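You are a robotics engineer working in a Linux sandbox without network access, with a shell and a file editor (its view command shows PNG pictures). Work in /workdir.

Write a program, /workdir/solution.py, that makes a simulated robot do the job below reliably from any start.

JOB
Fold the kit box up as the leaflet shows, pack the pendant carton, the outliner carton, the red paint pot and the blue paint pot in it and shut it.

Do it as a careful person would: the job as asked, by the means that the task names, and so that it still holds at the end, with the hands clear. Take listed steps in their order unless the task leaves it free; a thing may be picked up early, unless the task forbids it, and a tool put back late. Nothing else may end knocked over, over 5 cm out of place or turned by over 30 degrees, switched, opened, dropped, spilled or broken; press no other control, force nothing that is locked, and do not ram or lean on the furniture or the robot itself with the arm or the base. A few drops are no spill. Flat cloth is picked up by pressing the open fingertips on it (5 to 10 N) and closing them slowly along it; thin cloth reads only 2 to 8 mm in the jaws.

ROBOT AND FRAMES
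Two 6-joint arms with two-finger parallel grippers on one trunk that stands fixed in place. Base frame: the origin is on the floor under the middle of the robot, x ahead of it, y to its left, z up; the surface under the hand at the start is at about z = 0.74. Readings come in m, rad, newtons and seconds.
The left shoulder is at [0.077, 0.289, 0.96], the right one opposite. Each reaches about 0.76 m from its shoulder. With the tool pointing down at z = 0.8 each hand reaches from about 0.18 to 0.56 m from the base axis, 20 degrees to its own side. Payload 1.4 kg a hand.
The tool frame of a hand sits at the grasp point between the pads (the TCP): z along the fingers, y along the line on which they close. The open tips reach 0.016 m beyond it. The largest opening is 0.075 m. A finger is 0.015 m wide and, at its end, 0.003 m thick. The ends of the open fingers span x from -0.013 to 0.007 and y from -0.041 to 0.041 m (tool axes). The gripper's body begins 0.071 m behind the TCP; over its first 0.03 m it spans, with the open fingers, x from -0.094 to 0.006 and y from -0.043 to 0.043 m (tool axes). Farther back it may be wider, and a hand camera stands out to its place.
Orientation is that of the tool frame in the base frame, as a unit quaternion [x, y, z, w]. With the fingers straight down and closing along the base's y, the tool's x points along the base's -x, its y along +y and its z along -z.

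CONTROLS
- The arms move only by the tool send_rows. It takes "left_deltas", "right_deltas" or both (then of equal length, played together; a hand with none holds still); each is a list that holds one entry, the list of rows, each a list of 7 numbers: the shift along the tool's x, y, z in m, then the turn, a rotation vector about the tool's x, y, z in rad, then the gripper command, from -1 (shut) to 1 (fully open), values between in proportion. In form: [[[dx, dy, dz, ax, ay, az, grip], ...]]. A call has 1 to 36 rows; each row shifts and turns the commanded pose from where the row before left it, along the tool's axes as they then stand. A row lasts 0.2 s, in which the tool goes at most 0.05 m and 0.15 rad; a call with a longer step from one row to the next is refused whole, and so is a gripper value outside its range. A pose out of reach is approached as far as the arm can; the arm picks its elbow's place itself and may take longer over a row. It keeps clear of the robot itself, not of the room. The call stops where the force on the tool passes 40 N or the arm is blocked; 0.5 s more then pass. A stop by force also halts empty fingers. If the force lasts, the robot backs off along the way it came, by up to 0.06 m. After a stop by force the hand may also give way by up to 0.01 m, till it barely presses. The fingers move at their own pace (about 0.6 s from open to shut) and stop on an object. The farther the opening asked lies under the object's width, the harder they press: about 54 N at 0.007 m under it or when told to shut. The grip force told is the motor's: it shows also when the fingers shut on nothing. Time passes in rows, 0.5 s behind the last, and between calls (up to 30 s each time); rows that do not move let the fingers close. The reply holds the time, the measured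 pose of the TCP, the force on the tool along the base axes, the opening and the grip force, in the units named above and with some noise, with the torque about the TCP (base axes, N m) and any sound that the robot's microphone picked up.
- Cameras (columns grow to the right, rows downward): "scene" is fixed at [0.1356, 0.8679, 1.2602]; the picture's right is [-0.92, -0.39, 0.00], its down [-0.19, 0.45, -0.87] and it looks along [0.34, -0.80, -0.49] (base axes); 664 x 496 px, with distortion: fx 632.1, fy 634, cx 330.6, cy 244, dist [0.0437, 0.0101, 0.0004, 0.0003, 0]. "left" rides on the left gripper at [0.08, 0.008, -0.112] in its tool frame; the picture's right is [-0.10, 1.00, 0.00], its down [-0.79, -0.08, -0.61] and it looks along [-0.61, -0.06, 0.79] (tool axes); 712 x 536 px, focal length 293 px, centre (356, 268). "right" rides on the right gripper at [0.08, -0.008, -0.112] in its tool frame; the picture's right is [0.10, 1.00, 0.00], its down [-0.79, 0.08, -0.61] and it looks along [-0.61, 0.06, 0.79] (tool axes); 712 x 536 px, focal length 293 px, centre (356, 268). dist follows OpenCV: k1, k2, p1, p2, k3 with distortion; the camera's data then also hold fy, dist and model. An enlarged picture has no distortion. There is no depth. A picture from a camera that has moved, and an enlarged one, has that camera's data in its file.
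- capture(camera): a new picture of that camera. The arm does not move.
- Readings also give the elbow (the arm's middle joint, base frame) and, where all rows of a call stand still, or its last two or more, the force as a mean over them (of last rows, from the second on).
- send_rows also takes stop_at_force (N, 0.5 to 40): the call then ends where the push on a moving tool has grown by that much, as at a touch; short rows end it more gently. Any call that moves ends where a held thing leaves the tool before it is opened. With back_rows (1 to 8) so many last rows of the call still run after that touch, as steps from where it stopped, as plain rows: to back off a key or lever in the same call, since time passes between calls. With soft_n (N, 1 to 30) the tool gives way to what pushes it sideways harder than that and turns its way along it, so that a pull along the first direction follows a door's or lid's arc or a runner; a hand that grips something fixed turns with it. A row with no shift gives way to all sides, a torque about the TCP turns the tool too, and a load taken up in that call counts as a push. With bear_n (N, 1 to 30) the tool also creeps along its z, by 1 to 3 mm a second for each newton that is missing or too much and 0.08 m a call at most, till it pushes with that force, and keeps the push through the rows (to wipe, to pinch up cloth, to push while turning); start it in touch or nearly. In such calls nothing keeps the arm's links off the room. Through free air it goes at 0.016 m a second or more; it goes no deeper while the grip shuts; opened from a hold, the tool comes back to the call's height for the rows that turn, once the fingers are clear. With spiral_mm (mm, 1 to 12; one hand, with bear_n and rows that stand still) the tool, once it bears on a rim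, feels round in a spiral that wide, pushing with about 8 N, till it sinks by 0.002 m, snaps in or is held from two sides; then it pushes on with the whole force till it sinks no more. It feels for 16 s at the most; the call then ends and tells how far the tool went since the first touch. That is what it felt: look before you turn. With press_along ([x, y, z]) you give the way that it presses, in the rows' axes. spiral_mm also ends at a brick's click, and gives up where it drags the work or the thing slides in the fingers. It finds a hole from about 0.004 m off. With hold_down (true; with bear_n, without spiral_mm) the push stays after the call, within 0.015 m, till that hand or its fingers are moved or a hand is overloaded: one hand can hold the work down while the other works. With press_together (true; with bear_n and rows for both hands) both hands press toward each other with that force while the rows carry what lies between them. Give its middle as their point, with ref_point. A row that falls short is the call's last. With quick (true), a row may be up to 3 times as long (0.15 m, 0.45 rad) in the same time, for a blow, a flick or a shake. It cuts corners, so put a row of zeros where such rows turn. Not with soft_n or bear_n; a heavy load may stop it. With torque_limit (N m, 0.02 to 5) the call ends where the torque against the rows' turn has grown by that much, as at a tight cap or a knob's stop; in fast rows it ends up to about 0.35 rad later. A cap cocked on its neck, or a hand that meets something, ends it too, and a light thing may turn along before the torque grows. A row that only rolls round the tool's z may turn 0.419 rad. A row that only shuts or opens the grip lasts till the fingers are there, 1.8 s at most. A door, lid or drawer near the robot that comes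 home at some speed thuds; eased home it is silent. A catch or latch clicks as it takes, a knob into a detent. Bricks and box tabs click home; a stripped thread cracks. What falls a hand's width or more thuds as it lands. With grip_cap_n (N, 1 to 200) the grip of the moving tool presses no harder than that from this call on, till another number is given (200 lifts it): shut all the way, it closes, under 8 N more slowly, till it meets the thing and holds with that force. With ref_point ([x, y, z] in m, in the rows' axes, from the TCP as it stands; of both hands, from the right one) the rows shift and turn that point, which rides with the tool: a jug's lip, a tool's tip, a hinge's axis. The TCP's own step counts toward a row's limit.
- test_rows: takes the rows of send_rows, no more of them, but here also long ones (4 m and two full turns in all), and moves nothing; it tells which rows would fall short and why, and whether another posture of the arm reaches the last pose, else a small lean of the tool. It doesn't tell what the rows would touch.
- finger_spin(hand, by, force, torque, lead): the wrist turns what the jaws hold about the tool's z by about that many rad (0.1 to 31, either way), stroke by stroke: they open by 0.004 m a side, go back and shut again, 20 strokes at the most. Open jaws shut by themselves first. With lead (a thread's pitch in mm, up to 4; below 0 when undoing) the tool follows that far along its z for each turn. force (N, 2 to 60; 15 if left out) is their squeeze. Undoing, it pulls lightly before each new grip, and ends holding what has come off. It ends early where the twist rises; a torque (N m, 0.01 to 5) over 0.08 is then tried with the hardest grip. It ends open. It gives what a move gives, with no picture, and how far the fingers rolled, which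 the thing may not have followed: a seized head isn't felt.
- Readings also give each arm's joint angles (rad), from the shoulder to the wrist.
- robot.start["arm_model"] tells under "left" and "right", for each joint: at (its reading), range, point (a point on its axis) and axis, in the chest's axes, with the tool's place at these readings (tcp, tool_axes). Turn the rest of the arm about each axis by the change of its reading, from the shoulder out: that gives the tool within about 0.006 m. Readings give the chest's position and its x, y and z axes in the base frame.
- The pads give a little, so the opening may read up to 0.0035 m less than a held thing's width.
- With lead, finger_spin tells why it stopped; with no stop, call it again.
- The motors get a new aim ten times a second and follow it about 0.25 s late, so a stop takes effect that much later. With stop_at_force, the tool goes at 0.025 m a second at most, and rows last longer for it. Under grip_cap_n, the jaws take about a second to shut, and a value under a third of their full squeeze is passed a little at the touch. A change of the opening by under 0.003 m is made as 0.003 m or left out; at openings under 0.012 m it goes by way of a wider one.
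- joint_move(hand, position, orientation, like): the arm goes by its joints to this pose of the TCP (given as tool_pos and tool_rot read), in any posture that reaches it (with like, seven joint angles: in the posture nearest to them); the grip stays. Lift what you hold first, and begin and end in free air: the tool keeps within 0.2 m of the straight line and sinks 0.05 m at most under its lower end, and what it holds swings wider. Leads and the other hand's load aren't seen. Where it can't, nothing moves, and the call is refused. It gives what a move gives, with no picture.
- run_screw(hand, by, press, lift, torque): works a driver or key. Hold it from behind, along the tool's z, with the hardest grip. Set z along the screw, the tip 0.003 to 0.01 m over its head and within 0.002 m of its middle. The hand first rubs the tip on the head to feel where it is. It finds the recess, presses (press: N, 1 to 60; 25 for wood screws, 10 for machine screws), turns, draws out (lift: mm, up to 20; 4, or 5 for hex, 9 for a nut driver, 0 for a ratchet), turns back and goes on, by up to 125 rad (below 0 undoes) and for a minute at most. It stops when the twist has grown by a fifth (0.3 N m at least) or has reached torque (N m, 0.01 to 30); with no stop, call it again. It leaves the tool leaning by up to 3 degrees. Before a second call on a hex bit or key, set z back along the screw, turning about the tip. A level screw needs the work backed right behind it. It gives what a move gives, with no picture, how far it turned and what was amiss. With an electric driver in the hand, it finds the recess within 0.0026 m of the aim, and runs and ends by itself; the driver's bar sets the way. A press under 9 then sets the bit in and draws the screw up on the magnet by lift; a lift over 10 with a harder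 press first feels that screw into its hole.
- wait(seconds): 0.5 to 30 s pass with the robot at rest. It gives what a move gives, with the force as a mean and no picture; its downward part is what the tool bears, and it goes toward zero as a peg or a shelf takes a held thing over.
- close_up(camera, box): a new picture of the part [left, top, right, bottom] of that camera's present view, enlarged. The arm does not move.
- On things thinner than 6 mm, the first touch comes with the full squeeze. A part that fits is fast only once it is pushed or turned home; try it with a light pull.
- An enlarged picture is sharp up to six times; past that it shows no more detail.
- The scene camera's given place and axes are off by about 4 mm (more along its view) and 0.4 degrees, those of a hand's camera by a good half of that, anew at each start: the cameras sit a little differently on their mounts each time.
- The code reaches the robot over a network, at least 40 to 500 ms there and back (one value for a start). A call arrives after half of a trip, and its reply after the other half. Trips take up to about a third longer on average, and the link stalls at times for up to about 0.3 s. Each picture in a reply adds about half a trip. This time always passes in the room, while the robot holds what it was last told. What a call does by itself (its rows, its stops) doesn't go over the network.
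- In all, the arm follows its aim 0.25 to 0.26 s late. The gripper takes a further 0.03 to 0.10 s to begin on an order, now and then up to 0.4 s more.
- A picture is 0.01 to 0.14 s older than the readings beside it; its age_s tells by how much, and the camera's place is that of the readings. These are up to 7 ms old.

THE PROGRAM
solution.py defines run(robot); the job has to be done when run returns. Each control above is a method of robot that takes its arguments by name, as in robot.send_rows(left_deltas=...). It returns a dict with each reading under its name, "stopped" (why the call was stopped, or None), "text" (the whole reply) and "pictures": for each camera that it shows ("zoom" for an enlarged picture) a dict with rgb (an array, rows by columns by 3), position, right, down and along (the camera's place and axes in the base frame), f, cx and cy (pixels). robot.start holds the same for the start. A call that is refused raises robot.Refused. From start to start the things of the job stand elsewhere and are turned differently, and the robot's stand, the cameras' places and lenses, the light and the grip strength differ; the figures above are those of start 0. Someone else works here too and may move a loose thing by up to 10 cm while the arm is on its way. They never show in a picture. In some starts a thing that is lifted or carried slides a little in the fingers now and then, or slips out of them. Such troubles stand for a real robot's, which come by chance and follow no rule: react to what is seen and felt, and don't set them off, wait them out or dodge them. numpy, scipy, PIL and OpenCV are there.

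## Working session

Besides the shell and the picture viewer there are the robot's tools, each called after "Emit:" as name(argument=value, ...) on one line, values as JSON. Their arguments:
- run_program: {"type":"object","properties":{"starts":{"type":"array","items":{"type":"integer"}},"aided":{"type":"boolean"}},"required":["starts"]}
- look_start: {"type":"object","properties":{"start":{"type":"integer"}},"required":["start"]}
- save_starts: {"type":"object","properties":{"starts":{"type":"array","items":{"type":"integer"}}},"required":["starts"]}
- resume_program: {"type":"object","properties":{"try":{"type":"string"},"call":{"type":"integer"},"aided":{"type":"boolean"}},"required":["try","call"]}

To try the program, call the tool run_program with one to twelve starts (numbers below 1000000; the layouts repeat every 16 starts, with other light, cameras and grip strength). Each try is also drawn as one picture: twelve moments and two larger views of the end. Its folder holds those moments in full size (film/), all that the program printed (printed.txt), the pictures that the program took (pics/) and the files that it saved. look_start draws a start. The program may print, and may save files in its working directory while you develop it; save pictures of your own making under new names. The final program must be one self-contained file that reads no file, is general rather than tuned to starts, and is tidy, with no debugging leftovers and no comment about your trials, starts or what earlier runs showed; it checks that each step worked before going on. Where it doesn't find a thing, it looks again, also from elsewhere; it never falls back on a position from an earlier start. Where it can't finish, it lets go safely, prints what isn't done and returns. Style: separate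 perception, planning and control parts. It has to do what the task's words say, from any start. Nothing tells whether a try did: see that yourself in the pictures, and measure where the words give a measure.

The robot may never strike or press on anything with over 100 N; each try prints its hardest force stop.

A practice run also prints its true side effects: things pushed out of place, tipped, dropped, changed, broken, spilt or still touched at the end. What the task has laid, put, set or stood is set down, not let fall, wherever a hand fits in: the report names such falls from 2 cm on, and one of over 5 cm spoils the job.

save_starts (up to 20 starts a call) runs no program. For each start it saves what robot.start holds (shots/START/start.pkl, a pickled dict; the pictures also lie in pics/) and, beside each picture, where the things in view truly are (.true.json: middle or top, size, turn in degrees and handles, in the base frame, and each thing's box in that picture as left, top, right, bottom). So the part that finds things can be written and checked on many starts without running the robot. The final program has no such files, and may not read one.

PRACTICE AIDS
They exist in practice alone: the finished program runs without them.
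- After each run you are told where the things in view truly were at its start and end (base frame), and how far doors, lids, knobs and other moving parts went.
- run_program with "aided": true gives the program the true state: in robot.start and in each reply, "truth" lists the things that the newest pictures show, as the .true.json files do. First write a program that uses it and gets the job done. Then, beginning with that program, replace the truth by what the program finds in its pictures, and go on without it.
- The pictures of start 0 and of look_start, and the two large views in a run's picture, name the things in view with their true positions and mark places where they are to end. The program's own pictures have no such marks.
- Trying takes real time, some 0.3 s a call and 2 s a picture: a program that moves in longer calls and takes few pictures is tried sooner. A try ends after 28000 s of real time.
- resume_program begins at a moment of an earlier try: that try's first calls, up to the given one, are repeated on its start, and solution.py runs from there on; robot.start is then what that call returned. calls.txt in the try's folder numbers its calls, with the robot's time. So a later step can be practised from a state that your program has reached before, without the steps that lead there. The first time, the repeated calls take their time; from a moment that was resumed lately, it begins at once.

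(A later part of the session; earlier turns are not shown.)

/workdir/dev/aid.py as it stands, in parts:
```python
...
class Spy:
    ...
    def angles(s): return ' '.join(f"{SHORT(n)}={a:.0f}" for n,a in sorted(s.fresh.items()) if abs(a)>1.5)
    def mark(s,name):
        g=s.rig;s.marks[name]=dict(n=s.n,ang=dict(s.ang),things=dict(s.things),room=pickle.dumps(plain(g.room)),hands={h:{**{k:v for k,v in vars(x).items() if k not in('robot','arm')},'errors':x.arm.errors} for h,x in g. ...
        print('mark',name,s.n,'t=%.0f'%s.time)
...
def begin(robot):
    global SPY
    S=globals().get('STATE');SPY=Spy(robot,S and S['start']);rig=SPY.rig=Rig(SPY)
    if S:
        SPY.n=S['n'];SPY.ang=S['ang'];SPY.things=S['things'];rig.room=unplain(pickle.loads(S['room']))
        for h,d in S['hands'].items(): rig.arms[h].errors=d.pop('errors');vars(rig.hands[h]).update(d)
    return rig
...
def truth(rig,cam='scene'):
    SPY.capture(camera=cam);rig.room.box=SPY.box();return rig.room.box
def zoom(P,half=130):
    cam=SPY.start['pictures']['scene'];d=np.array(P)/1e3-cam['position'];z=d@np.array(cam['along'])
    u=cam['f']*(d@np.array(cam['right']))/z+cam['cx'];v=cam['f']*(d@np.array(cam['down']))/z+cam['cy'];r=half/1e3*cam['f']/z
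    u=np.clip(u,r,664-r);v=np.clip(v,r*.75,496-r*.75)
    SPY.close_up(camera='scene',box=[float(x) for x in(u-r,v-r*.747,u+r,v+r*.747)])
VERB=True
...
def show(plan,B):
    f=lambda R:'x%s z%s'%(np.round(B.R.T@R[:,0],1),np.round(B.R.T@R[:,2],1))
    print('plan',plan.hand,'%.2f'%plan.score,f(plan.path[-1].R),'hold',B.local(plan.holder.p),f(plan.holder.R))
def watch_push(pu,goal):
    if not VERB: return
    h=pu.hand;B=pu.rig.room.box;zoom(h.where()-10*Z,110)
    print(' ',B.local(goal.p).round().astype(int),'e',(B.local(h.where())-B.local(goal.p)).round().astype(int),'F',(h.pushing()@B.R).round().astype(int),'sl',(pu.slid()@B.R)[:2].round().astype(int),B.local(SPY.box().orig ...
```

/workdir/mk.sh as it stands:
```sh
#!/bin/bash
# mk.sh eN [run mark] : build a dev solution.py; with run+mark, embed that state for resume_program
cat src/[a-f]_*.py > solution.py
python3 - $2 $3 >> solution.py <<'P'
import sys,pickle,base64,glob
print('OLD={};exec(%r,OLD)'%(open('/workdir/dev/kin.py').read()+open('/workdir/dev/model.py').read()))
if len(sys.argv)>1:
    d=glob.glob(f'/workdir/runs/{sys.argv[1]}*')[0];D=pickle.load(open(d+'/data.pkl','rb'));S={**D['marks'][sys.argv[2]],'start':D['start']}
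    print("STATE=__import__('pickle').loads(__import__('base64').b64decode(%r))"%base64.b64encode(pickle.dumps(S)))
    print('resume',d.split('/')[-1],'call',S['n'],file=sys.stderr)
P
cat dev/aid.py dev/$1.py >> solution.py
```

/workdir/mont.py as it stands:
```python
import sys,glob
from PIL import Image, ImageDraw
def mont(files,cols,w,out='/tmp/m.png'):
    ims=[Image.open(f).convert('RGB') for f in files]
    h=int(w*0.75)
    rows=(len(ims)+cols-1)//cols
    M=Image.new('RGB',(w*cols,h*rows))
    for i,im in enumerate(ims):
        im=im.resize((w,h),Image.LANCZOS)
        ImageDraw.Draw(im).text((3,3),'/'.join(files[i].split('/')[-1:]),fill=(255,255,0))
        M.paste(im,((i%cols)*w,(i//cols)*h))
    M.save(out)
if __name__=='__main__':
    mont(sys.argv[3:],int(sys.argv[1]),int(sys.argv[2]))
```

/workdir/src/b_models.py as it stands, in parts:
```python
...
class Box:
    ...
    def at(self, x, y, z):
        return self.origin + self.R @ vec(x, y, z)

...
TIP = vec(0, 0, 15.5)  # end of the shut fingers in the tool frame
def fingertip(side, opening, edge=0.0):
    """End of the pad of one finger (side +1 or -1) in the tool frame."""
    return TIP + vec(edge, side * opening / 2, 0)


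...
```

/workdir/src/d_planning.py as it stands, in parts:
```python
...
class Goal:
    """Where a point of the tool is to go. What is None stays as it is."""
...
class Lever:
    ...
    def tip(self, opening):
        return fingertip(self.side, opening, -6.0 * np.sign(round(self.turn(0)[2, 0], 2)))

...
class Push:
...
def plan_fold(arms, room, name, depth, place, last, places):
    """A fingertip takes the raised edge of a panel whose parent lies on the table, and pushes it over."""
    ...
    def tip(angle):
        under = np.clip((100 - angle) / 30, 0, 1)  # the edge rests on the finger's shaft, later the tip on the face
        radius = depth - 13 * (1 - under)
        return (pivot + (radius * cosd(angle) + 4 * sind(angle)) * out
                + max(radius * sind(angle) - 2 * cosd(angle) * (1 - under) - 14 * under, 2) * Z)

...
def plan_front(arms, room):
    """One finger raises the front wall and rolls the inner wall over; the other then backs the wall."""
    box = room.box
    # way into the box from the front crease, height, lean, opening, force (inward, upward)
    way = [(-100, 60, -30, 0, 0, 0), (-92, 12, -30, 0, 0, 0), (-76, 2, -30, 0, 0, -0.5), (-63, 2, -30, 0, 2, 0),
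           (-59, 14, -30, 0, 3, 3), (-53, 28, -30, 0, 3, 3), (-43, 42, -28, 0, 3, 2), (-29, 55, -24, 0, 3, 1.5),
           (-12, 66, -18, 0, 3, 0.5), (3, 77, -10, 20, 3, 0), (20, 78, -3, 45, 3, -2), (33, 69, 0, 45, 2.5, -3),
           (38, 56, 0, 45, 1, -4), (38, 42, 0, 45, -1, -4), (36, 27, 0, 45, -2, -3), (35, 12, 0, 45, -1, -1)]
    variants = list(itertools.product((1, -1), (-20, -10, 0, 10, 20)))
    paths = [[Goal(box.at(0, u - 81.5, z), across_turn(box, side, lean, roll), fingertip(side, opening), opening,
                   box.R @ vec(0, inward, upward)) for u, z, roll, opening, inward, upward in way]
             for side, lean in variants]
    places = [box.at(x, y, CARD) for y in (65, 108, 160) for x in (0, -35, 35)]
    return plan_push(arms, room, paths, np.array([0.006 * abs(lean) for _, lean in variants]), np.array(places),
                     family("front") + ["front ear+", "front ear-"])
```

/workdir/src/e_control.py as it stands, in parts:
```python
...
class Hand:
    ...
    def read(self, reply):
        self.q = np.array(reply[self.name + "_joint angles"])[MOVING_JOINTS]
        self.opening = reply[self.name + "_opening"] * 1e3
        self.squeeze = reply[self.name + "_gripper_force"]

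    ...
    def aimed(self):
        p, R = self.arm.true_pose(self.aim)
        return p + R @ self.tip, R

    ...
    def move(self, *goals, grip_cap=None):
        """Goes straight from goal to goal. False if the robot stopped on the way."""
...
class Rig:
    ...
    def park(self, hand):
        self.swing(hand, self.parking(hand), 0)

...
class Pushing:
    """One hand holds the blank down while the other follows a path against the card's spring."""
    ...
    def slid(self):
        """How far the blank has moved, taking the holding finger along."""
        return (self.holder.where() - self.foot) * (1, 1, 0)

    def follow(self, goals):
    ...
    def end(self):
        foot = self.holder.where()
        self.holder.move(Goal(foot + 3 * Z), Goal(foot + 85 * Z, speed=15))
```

Emit:
resume_program(try="022_start9", call=476, aided=true)

```text
start 9: the program ran to its end; ended at 619 s after 54 calls; force stops 0; side effects: none; picture: runs/023_start9/film.png
truly, at the start (base frame, m): kit box middle [0.352, 0.036, 0.741], turned 2.0 degrees; pendant carton middle [0.513, -0.124, 0.75], turned -108.0 degrees; kit box inside top [0.352, 0.038, 0.743], turned 2.0 degrees; outliner carton middle [0.46, -0.248, 0.75], turned 120.0 degrees; red paint pot middle [0.482, -0.34, 0.752], turned 46.0 degrees; blue paint pot middle [0.301, -0.224, 0.752], turned -71.0 degrees; kit box left side middle [0.249, 0.033, 0.741], turned to -0.0 degrees (shut 90.0, open 0.0); kit box left front ear middle [0.252, -0.075, 0.741], turned to -0.0 degrees (shut 90.0, open 0.0); kit box front wall middle [0.355, -0.072, 0.741], turned to -0.0 degrees (shut 90.0, open 0.0); kit box left back ear middle [0.246, 0.14, 0.741], turned to 0.0 degrees (shut 90.0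, open 0.0); kit box back wall middle [0.348, 0.144, 0.741], turned to -0.0 degrees (shut 90.0, open 0.0); kit box wall top middle [0.356, -0.102, 0.741], turned to -0.0 degrees (shut 90.0, open 0.0); kit box inner wall middle [0.357, -0.132, 0.741], turned to -0.0 degrees (shut 90.0, open 0.0); kit box right side middle [0.455, 0.039, 0.741], turned to -0.0 degrees (shut 90.0, open 0.0); kit box right front ear middle [0.458, -0.068, 0.741], turned to -0.0 degrees (shut 90.0, open 0.0); kit box right back ear middle [0.451, 0.147, 0.741], turned to 0.0 degrees (shut 90.0, open 0.0)
truly, at the end (base frame, m): kit box middle [0.367, 0.032, 0.741], turned 4.0 degrees; pendant carton middle [0.514, -0.123, 0.75], turned -109.0 degrees; kit box inside top [0.367, 0.034, 0.743], turned 4.0 degrees; outliner carton middle [0.46, -0.248, 0.75], turned 120.0 degrees; red paint pot middle [0.482, -0.34, 0.752], turned 46.0 degrees; blue paint pot middle [0.301, -0.224, 0.752], turned -71.0 degrees; kit box left lid wing middle [0.26, 0.24, 0.742], turned to 0.1 degrees (shut 90.0, open 0.0); kit box lid flap middle [0.346, 0.341, 0.741], turned to -0.0 degrees (shut 90.0, open 0.0); kit box lid middle [0.353, 0.243, 0.741], turned to 0.0 degrees (shut 90.0, open 0.0); kit box left back ear middle [0.289, 0.114, 0.78], turned to 71.9 degrees (shut 90.0, open 0.0); kit box right lid wing middle [0.445, 0.252, 0.742], turned to 0.2 degrees (shut 90.0, open 0.0); kit box back wall middle [0.36, 0.14, 0.741], turned to 0.0 degrees (shut 90.0, open 0.0); kit box right back ear middle [0.434, 0.127, 0.779], turned to 66.6 degrees (shut 90.0, open 0.0); kit box left front ear middle [0.301, -0.053, 0.781], turned to 86.2 degrees (shut 90.0, open 0.0); kit box inner wall middle [0.373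, -0.056, 0.822], turned to 43.4 degrees (shut 90.0, open 0.0); kit box wall top middle [0.374, -0.066, 0.795], turned to -0.2 degrees (shut 90.0, open 0.0)
truly, parts that move: kit box left side turns from 90 (shut) to 0 (open) degrees: -0 at the start, -0 to 67.9 on the way, 49.5 at the end; kit box left front ear turns from 90 (shut) to 0 (open) degrees: -0 at the start, -0 to 159 on the way, 86.2 at the end; kit box front wall turns from 90 (shut) to 0 (open) degrees: -0 at the start, -0.2 to 130.8 on the way, 83.1 at the end; kit box left back ear turns from 90 (shut) to 0 (open) degrees: 0 at the start, 0 to 72.5 on the way, 71.9 at the end; kit box back wall turns from 90 (shut) to 0 (open) degrees: -0 at the start, -0 to 8.9 on the way, 0 at the end; kit box wall top turns from 90 (shut) to 0 (open) degrees: -0 at the start, -0.7 to 13.9 on the way, -0.2 at the end; kit box inner wall turns from 90 (shut) to 0 (open) degrees: -0 at the start, -0 to 95.9 on the way, 43.4 at the end; kit box right side turns from 90 (shut) to 0 (open) degrees: -0 at the start, -0 to 74.5 on the way, 49.4 at the end
plan right 0.94 x[-1.  0.  0.] z[ 0.  0. -1.] hold [ -0. 108.   3.] x[-0.6 -0.8  0. ] z[ 0.  0. -1.]
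  [   0 -174   12] e [ 0 -3 -2] F [-1  1  0] sl [0 0] [0 0] front=1 top=-0 inner=51 fe+=57 fe-=70 s-=68
  [   0 -158    2] e [-4 -4 -3] F [ 0  2 -2] sl [0 0] [0 0] front=1 top=2 inner=53 fe+=57 fe-=70 s-=68
  [   0 -145    2] e [ 1  2 -1] F [0 2 1] sl [0 0] [0 0] front=4 top=4 inner=69 fe+=57 fe-=70 s-=68
  [   0 -141   14] e [ 2 -1  2] F [0 4 2] sl [0 0] [0 0] front=7 top=4 inner=63 fe+=57 fe-=70 s-=68
  [   0 -134   28] e [ 1 -5  0] F [0 6 0] sl [0 0] [0 1] front=10 top=4 inner=57 fe+=57 fe-=70 s-=68
  [   0 -125   42] e [ 1 -5 -2] F [-1  7 -1] sl [0 0] [0 0] front=36 top=3 inner=51 fe+=60 fe-=70 s-=68
  [   0 -111   55] e [ 1 17  6] F [-1  2 -1] sl [0 0] [0 0] front=77 top=2 inner=51 fe+=84 fe-=84 s-=66
  [  0 -94  66] e [1 7 2] F [-1  2  0] sl [0 0] [0 1] front=81 top=2 inner=51 fe+=86 fe-=86 s-=66
  [  0 -78  77] e [1 2 2] F [-1  2 -1] sl [0 0] [0 1] front=88 top=0 inner=47 fe+=92 fe-=92 s-=66
  [  0 -62  78] e [ 0 -8 -5] F [-1  3 -1] sl [0 0] [0 1] front=97 top=-0 inner=44 fe+=107 fe-=107 s-=66
  [  0 -49  69] e [  0 -22  -4] F [-1  5 -3] sl [0 0] [0 0] front=100 top=1 inner=44 fe+=117 fe-=117 s-=65
  [  0 -44  56] e [  0 -22  -2] F [-2  6 -3] sl [0 0] [0 0] front=106 top=2 inner=44 fe+=138 fe-=138 s-=63
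  [  0 -44  42] e [  0 -18  10] F [-2  7 -7] sl [0 0] [0 0] front=111 top=2 inner=44 fe+=151 fe-=151 s-=60
  [  0 -46  27] e [ -2 -10  15] F [ -1   7 -11] sl [0 0] [0 0] front=122 top=1 inner=44 fe+=159 fe-=159 s-=45
  [  0 -46  12] e [-1 -4 26] F [ -1   9 -16] sl [0 0] [0 0] front=130 top=1 inner=44 fe+=148 fe-=148 s-=31
mark over 515 t=598
  [  0 -55  10] e [-1 -2 20] F [  0   5 -11] sl [0 0] [0 0] front=131 top=1 inner=44 fe+=143 fe-=143 s-=26
   w 33.6 f 0.0 
  [  0 -63  10] e [ 1  0 17] F [ 0  3 -9] sl [0 0] [0 0] front=129 top=1 inner=44 fe+=142 fe-=142 s-=27
   w 23.9 f 0.1 
  [  0 -70  10] e [ 3  0 14] F [ 0  2 -7] sl [0 0] [0 0] front=123 top=1 inner=44 fe+=137 fe-=137 s+=30
   w 13.5 f 0.0 
  [  0 -74  10] e [ 4 -5 10] F [-1  2 -5] sl [0 0] [0 0] front=102 top=0 inner=44 fe+=117 fe-=117 s+=45
   w 5.4 f 0.0 
mark pinched 523 t=604
be+=67 be-=72 fe-=86 inner=43
mark front 530 t=618
```

```bash
cd /workdir; ls runs/023_start9/pics/*zoom.png | wc -l; f=($(ls runs/023_start9/pics/*zoom.png)); python3 mont.py 3 440 ${f[2]} ${f[4]} ${f[5]} ${f[9]} ${f[12]} ${f[-1]}
```

```text
21
```

View /tmp/m.png

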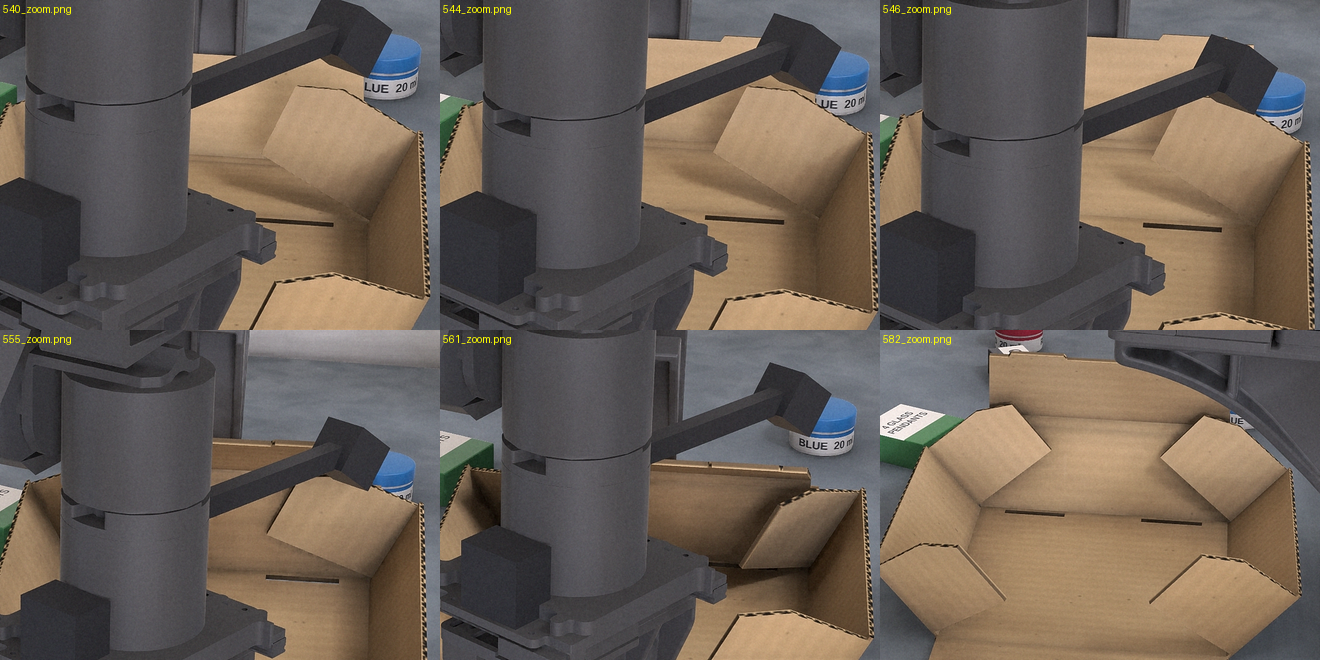

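```bash
cd /workdir
cat > dev/e13.py <<'E'
def main(rig):
    global WATCH,VERB
    WATCH=['front','top','inner'];B=truth(rig)
    plan=plan_fold(rig.arms,rig.room,'inner',50,0,176,[(x,y) for y in(40,70,108) for x in(0,-35,35)]);show(plan,B)
    pu=Pushing(rig,plan);pu.begin();pu.follow(plan.path[1:-3]);pu.follow(plan.path[-4:]);pu.end()
    rig.park(pu.hand);rig.park(pu.holder);B=truth(rig);zoom(B.at(0,-50,30),130);print(SPY.angles());SPY.mark('strip')
E
./mk.sh e13 021 prelift && time python3 dry.py 9
```

```text
plan right 0.88 x[-0.8  0.5  0.2] z[ 0.   0.5 -0.9] hold [-0. 40.  3.] x[-0.8  0.6  0. ] z[ 0.  0. -1.]

mark strip 351 t=0
dry ok 25 calls 133 rows 2 sresume 021_start9 call 323

real	0m2.132s
user	0m3.343s
sys	0m0.303s
```

Emit:
resume_program(try="021_start9", call=323, aided=true)

```text
start 9: the program ran to its end; ended at 384 s after 43 calls; force stops 0; side effects: none; picture: runs/024_start9/film.png
truly, at the start (base frame, m): kit box middle [0.352, 0.036, 0.741], turned 2.0 degrees; pendant carton middle [0.513, -0.124, 0.75], turned -108.0 degrees; kit box inside top [0.352, 0.038, 0.743], turned 2.0 degrees; outliner carton middle [0.46, -0.248, 0.75], turned 120.0 degrees; red paint pot middle [0.482, -0.34, 0.752], turned 46.0 degrees; blue paint pot middle [0.301, -0.224, 0.752], turned -71.0 degrees; kit box left side middle [0.249, 0.033, 0.741], turned to -0.0 degrees (shut 90.0, open 0.0); kit box left front ear middle [0.252, -0.075, 0.741], turned to -0.0 degrees (shut 90.0, open 0.0); kit box front wall middle [0.355, -0.072, 0.741], turned to -0.0 degrees (shut 90.0, open 0.0); kit box left back ear middle [0.246, 0.14, 0.741], turned to 0.0 degrees (shut 90.0, open 0.0); kit box back wall middle [0.348, 0.144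, 0.741], turned to -0.0 degrees (shut 90.0, open 0.0); kit box wall top middle [0.356, -0.102, 0.741], turned to -0.0 degrees (shut 90.0, open 0.0); kit box inner wall middle [0.357, -0.132, 0.741], turned to -0.0 degrees (shut 90.0, open 0.0); kit box right side middle [0.455, 0.039, 0.741], turned to -0.0 degrees (shut 90.0, open 0.0); kit box right front ear middle [0.458, -0.068, 0.741], turned to -0.0 degrees (shut 90.0, open 0.0); kit box right back ear middle [0.451, 0.147, 0.741], turned to 0.0 degrees (shut 90.0, open 0.0)
truly, at the end (base frame, m): kit box middle [0.367, 0.031, 0.741], turned 4.0 degrees; pendant carton middle [0.513, -0.124, 0.75], turned -108.0 degrees; kit box inside top [0.367, 0.032, 0.743], turned 4.0 degrees; outliner carton middle [0.46, -0.248, 0.75], turned 120.0 degrees; red paint pot middle [0.482, -0.34, 0.752], turned 46.0 degrees; blue paint pot middle [0.301, -0.224, 0.752], turned -71.0 degrees; kit box left lid wing middle [0.261, 0.239, 0.742], turned to 0.1 degrees (shut 90.0, open 0.0); kit box lid flap middle [0.347, 0.34, 0.742], turned to 0.0 degrees (shut 90.0, open 0.0); kit box lid middle [0.353, 0.241, 0.742], turned to -0.1 degrees (shut 90.0, open 0.0); kit box left back ear middle [0.275, 0.132, 0.767], turned to -1.2 degrees (shut 90.0, open 0.0); kit box right lid wing middle [0.445, 0.251, 0.742], turned to 0.2 degrees (shut 90.0, open 0.0); kit box back wall middle [0.36, 0.139, 0.742], turned to 0.1 degrees (shut 90.0, open 0.0); kit box left front ear middle [0.289, -0.082, 0.767], turned to -1.3 degrees (shut 90.0, open 0.0); kit box inner wall middle [0.376, -0.109, 0.769], turned to 85.8 degrees (shut 90.0, open 0.0); kit box wall top middle [0.376, -0.107, 0.743], turned to 6.2 degrees (shut 90.0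, open 0.0); kit box right back ear middle [0.444, 0.143, 0.767], turned to -1.3 degrees (shut 90.0, open 0.0)
truly, parts that move: kit box left side turns from 90 (shut) to 0 (open) degrees: -0 at the start, -0 to 135.5 on the way, 72.6 at the end; kit box left front ear turns from 90 (shut) to 0 (open) degrees: -0 at the start, -1.4 to 0.1 on the way, -1.3 at the end; kit box front wall turns from 90 (shut) to 0 (open) degrees: -0 at the start, -0.3 to 2 on the way, 1 at the end; kit box left back ear turns from 90 (shut) to 0 (open) degrees: 0 at the start, -1.3 to 0 on the way, -1.2 at the end; kit box back wall turns from 90 (shut) to 0 (open) degrees: -0 at the start, -0 to 0.7 on the way, 0.1 at the end; kit box wall top turns from 90 (shut) to 0 (open) degrees: -0 at the start, -0.1 to 19.3 on the way, 6.2 at the end; kit box inner wall turns from 90 (shut) to 0 (open) degrees: -0 at the start, -0 to 154.8 on the way, 85.8 at the end; kit box right side turns from 90 (shut) to 0 (open) degrees: -0 at the start, -0 to 135 on the way, 73.9 at the end
plan right 0.88 x[-0.8  0.5  0.2] z[ 0.   0.5 -0.9] hold [-0. 40.  3.] x[-0.8  0.6  0. ] z[ 0.  0. -1.]
  [   0 -207    3] e [-1 -2 -3] F [ 0  1 -1] sl [0 0] [0 0] front=0 top=1 inner=9
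  [   0 -188   10] e [ 0 -5 -3] F [ 0  4 -1] sl [0 0] [0 0] front=0 top=2 inner=13
  [   0 -181   21] e [ 0 -5  2] F [ 0  6 -1] sl [0 0] [0 0] front=0 top=10 inner=25
  [   0 -170   31] e [-1  7  4] F [0 4 2] sl [0 0] [0 0] front=2 top=14 inner=48
  [   0 -157   36] e [-1  3 -1] F [0 4 0] sl [0 0] [0 0] front=2 top=14 inner=62
  [   0 -143   38] e [-1  3 -2] F [ 0  3 -1] sl [0 0] [0 0] front=2 top=14 inner=84
  [   0 -133   37] e [-1  1 -2] F [ 0  3 -1] sl [0 0] [0 1] front=2 top=13 inner=98
  [   0 -123   32] e [-1 -1 -1] F [ 0  2 -1] sl [0 0] [0 1] front=2 top=12 inner=111
  [   0 -114   25] e [-1 -2 -1] F [ 0  2 -2] sl [0 0] [0 1] front=1 top=11 inner=129
  [   0 -108   16] e [-1 -3  0] F [ 0  2 -3] sl [0 0] [0 1] front=-0 top=9 inner=146
  [   0 -105    6] e [-1 -4  4] F [ 1  3 -5] sl [0 0] [0 1] front=-0 top=15 inner=155
  [   0 -105    6] e [ 0 -3  3] F [ 1  4 -7] sl [0 0] [0 1] front=-0 top=19 inner=155
  [   0 -115   26] e [ 1 -1 -5] F [0 0 0] sl [0 0] [0 1] front=-0 top=10 inner=135
  [   0 -143   37] e [ 1 -1 -6] F [-1  0  0] sl [0 0] [0 1] front=-0 top=6 inner=92
  [   0 -147   93] e [ 1 -1 -6] F [-1  0  0] sl [0 0] [0 1] front=1 top=6 inner=86
inner=86 top=6
mark strip 366 t=383
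```

```bash
cd /workdir
python3 - <<'E'
s=open('src/d_planning.py').read()
a=s.index("    way = [(-100");b=s.index("    variants = list")
s=s[:a]+'''    way = [(-100, 60, -30, 0, 0, 0), (-92, 12, -30, 0, 0, 0), (-76, 2, -30, 0, 0, -0.5), (-63, 2, -30, 0, 2, 0),
           (-59, 12, -30, 0, 3, 3), (-55, 23, -30, 0, 3, 3), (-49, 34, -30, 0, 3, 2), (-40, 44, -30, 0, 2, 1),
           (-30, 52, -30, 0, 2, 1), (-65, 35, -30, 0, 0, 0), (-85, 66, -25, 30, 0, 0),
           (-55, 72, -22, 55, 0.5, 0), (-32, 79, -22, 55, 1.5, 0), (-10, 82, -22, 55, 2, 0), (8, 80, -22, 55, 2.5, -1),
           (24, 73, -22, 55, 2.5, -2), (35, 61, -22, 52, 2, -4), (36, 48, -14, 43, 0.5, -5), (35, 33, -5, 41, 0, -4),
           (33, 20, 0, 39, 0, -2), (33, 10, 0, 39, 0, -1)]
'''+s[b:]
open('src/d_planning.py','w').write(s)
E
cat > dev/e12.py <<'E'
def main(rig):
    global WATCH,VERB
    WATCH=['front','top','inner','front ear+','front ear-','side+','side-'];B=truth(rig)
    plan=plan_front(rig.arms,rig.room);show(plan,B)
    pu=Pushing(rig,plan);pu.begin();pu.follow(plan.path[1:]);SPY.mark('over')
    h=pu.hand;g=plan.path[-1];side=np.sign(g.tip[1])
    for w in(28,18,10,0):
        goal=Goal(B.at(0,-3-81.5,10)+pu.slid(),g.R,fingertip(-side,max(w,10)),w)
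        h.trim*=.5;h.move(goal,grip_cap=200 if w==0 else 25);watch_push(pu,goal);print('   w %.1f f %.1f'%(h.opening,h.squeeze))
    SPY.mark('pinched')
    pu.end();rig.park(pu.holder);zoom(B.at(0,-70,30),100)
    h.move(Goal(tip=TIP),Goal(grip=35.));h.move(Goal(h.aimed()[0]+110*Z))
    rig.park(h);B=truth(rig);zoom(B.at(0,-50,30),130);print(SPY.angles());SPY.mark('front')
E
./mk.sh e12 022 front && time python3 dry.py 9
```

```text
plan right 0.94 x[-1.  0.  0.] z[ 0.  0. -1.] hold [ -0. 108.   3.] x[-0.6 -0.8  0. ] z[ 0.  0. -1.]
mark over 504 t=0
   w 28.0 f 0.1
   w 18.0 f 0.1
   w 10.0 f 0.1
   w 0.0 f 0.1
mark pinched 508 t=0

mark front 516 t=0
dry ok 36 calls 190 rows 1 sresume 022_start9 call 476

real	0m1.762s
user	0m2.527s
sys	0m0.399s
```

Emit:
resume_program(try="022_start9", call=476, aided=true)

```text
start 9: the program ran to its end; ended at 627 s after 65 calls; force stops 0; side effects: none; picture: runs/025_start9/film.png
truly, at the start (base frame, m): kit box middle [0.352, 0.036, 0.741], turned 2.0 degrees; pendant carton middle [0.513, -0.124, 0.75], turned -108.0 degrees; kit box inside top [0.352, 0.038, 0.743], turned 2.0 degrees; outliner carton middle [0.46, -0.248, 0.75], turned 120.0 degrees; red paint pot middle [0.482, -0.34, 0.752], turned 46.0 degrees; blue paint pot middle [0.301, -0.224, 0.752], turned -71.0 degrees; kit box left side middle [0.249, 0.033, 0.741], turned to -0.0 degrees (shut 90.0, open 0.0); kit box left front ear middle [0.252, -0.075, 0.741], turned to -0.0 degrees (shut 90.0, open 0.0); kit box front wall middle [0.355, -0.072, 0.741], turned to -0.0 degrees (shut 90.0, open 0.0); kit box left back ear middle [0.246, 0.14, 0.741], turned to 0.0 degrees (shut 90.0, open 0.0); kit box back wall middle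 [0.348, 0.144, 0.741], turned to -0.0 degrees (shut 90.0, open 0.0); kit box wall top middle [0.356, -0.102, 0.741], turned to -0.0 degrees (shut 90.0, open 0.0); kit box inner wall middle [0.357, -0.132, 0.741], turned to -0.0 degrees (shut 90.0, open 0.0); kit box right side middle [0.455, 0.039, 0.741], turned to -0.0 degrees (shut 90.0, open 0.0); kit box right front ear middle [0.458, -0.068, 0.741], turned to -0.0 degrees (shut 90.0, open 0.0); kit box right back ear middle [0.451, 0.147, 0.741], turned to 0.0 degrees (shut 90.0, open 0.0)
truly, at the end (base frame, m): kit box middle [0.367, 0.057, 0.741], turned 4.0 degrees; pendant carton middle [0.514, -0.123, 0.75], turned -109.0 degrees; kit box inside top [0.367, 0.059, 0.743], turned 4.0 degrees; outliner carton middle [0.46, -0.248, 0.75], turned 120.0 degrees; red paint pot middle [0.482, -0.34, 0.752], turned 46.0 degrees; blue paint pot middle [0.301, -0.224, 0.752], turned -71.0 degrees; kit box left lid wing middle [0.26, 0.265, 0.742], turned to 0.1 degrees (shut 90.0, open 0.0); kit box lid flap middle [0.345, 0.366, 0.741], turned to -0.0 degrees (shut 90.0, open 0.0); kit box lid middle [0.352, 0.268, 0.741], turned to 0.0 degrees (shut 90.0, open 0.0); kit box left back ear middle [0.301, 0.14, 0.776], turned to 72.1 degrees (shut 90.0, open 0.0); kit box back wall middle [0.36, 0.165, 0.741], turned to -0.0 degrees (shut 90.0, open 0.0); kit box right lid wing middle [0.444, 0.278, 0.742], turned to 0.2 degrees (shut 90.0, open 0.0); kit box right back ear middle [0.421, 0.151, 0.776], turned to 66.8 degrees (shut 90.0, open 0.0); kit box left side middle [0.282, 0.051, 0.766], turned to 69.0 degrees (shut 90.0, open 0.0); kit box inner wall middle [0.375, -0.046, 0.817], turned to 51.2 degrees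 (shut 90.0, open 0.0); kit box wall top middle [0.375, -0.054, 0.789], turned to 1.5 degrees (shut 90.0, open 0.0)
truly, parts that move: kit box left side turns from 90 (shut) to 0 (open) degrees: -0 at the start, -0 to 71.3 on the way, 69 at the end; kit box left front ear turns from 90 (shut) to 0 (open) degrees: -0 at the start, -0 to 131.5 on the way, 75.9 at the end; kit box front wall turns from 90 (shut) to 0 (open) degrees: -0 at the start, -0 to 100.7 on the way, 57.9 at the end; kit box left back ear turns from 90 (shut) to 0 (open) degrees: 0 at the start, 0 to 72.3 on the way, 72.1 at the end; kit box back wall turns from 90 (shut) to 0 (open) degrees: -0 at the start, -0 to 5.2 on the way, -0 at the end; kit box wall top turns from 90 (shut) to 0 (open) degrees: -0 at the start, -0.3 to 8.8 on the way, 1.5 at the end; kit box inner wall turns from 90 (shut) to 0 (open) degrees: -0 at the start, -0 to 78.4 on the way, 51.2 at the end; kit box right side turns from 90 (shut) to 0 (open) degrees: -0 at the start, -0 to 75.8 on the way, 69.3 at the end
 [ 0  1 -1] sl [0 0] [0 0] front=2 top=2 inner=55 fe+=57 fe-=70 s-=68
  [   0 -145    2] e [3 1 1] F [0 2 1] sl [0 0] [0 0] front=5 top=4 inner=68 fe+=57 fe-=70 s-=68
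  [   0 -141   12] e [ 3 -2  2] F [-1  4  2] sl [0 0] [0 0] front=7 top=4 inner=63 fe+=57 fe-=70 s-=68
  [   0 -136   23] e [ 3 -4 -1] F [-1  6  0] sl [0 0] [0 0] front=8 top=4 inner=60 fe+=57 fe-=70 s-=68
  [   0 -130   34] e [ 3 -8 -2] F [-1  8 -2] sl [0 0] [0 1] front=14 top=4 inner=56 fe+=57 fe-=70 s-=68
  [   0 -122   44] e [ 2 -5 -5] F [-2  6  1] sl [0 0] [0 0] front=42 top=3 inner=51 fe+=64 fe-=70 s-=68
  [   0 -112   52] e [2 8 4] F [-2  3  2] sl [0 0] [0 0] front=69 top=3 inner=51 fe+=80 fe-=80 s-=66
  [   0 -147   35] e [0 4 0] F [-1  0  0] sl [0 0] [0 0] front=32 top=1 inner=51 fe+=67 fe-=70 s-=66
  [   0 -167   66] e [ 1 -1 -4] F [-1  1 -1] sl [0 0] [0 0] front=32 top=1 inner=51 fe+=67 fe-=70 s-=66
  [   0 -136   72] e [-3  0 -2] F [-1  1 -1] sl [0 0] [0 0] front=33 top=2 inner=54 fe+=67 fe-=70 s-=66
  [   0 -114   79] e [-2  3  0] F [0 1 0] sl [0 0] [0 0] front=46 top=3 inner=64 fe+=67 fe-=70 s-=66
  [  0 -92  82] e [-2  2  3] F [ 0  2 -1] sl [0 0] [0 0] front=57 top=4 inner=68 fe+=73 fe-=73 s-=66
  [  0 -74  80] e [1 3 3] F [ 0  1 -1] sl [0 0] [0 0] front=63 top=5 inner=76 fe+=76 fe-=77 s-=66
  [  0 -58  73] e [1 1 4] F [ 0  2 -3] sl [0 0] [0 0] front=73 top=6 inner=78 fe+=87 fe-=86 s-=66
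  [  0 -46  61] e [ 2 10  7] F [ 0  0 -5] sl [0 0] [0 0] front=89 top=6 inner=76 fe+=113 fe-=113 s+=68
  [  0 -46  48] e [ 3 10 13] F [  0  -1 -11] sl [0 0] [0 0] front=98 top=4 inner=76 fe+=127 fe-=127 s+=73
  [  0 -46  33] e [ 3 12 28] F [  1  -1 -19] sl [0 0] [0 0] front=98 top=7 inner=74 fe+=129 fe-=129 s+=74
  [  0 -49  20] e [ 2 15 39] F [  1   0 -23] sl [0 0] [0 0] front=98 top=7 inner=74 fe+=130 fe-=130 s+=75
  [  0 -49  10] e [ 0 14 47] F [  2   2 -25] sl [0 0] [0 0] front=98 top=8 inner=75 fe+=131 fe-=131 s+=75
mark over 525 t=606
  [  0 -85  10] e [ 4 14 47] F [  1  -1 -24] sl [0 0] [0 0] front=98 top=7 inner=76 fe+=131 fe-=131 s+=75
   w 36.5 f 21.9
  [  0 -85  10] e [ 4 16 46] F [  1   0 -21] sl [0 0] [0 0] front=98 top=7 inner=77 fe+=131 fe-=131 s+=76
   w 33.3 f 22.6
  [  0 -85  10] e [ 4 20 47] F [  1   0 -20] sl [0 0] [0 0] front=98 top=7 inner=77 fe+=132 fe-=132 s+=76
   w 31.2 f 21.6
  [  0 -85  10] e [ 6 11 50] F [  0   1 -22] sl [0 0] [0 1] front=99 top=9 inner=70 fe+=136 fe-=131 s+=74
   w 0.0 f 38.6
mark pinched 533 t=612
be+=67 be-=72 inner=51 s-=69
mark front 541 t=627
```

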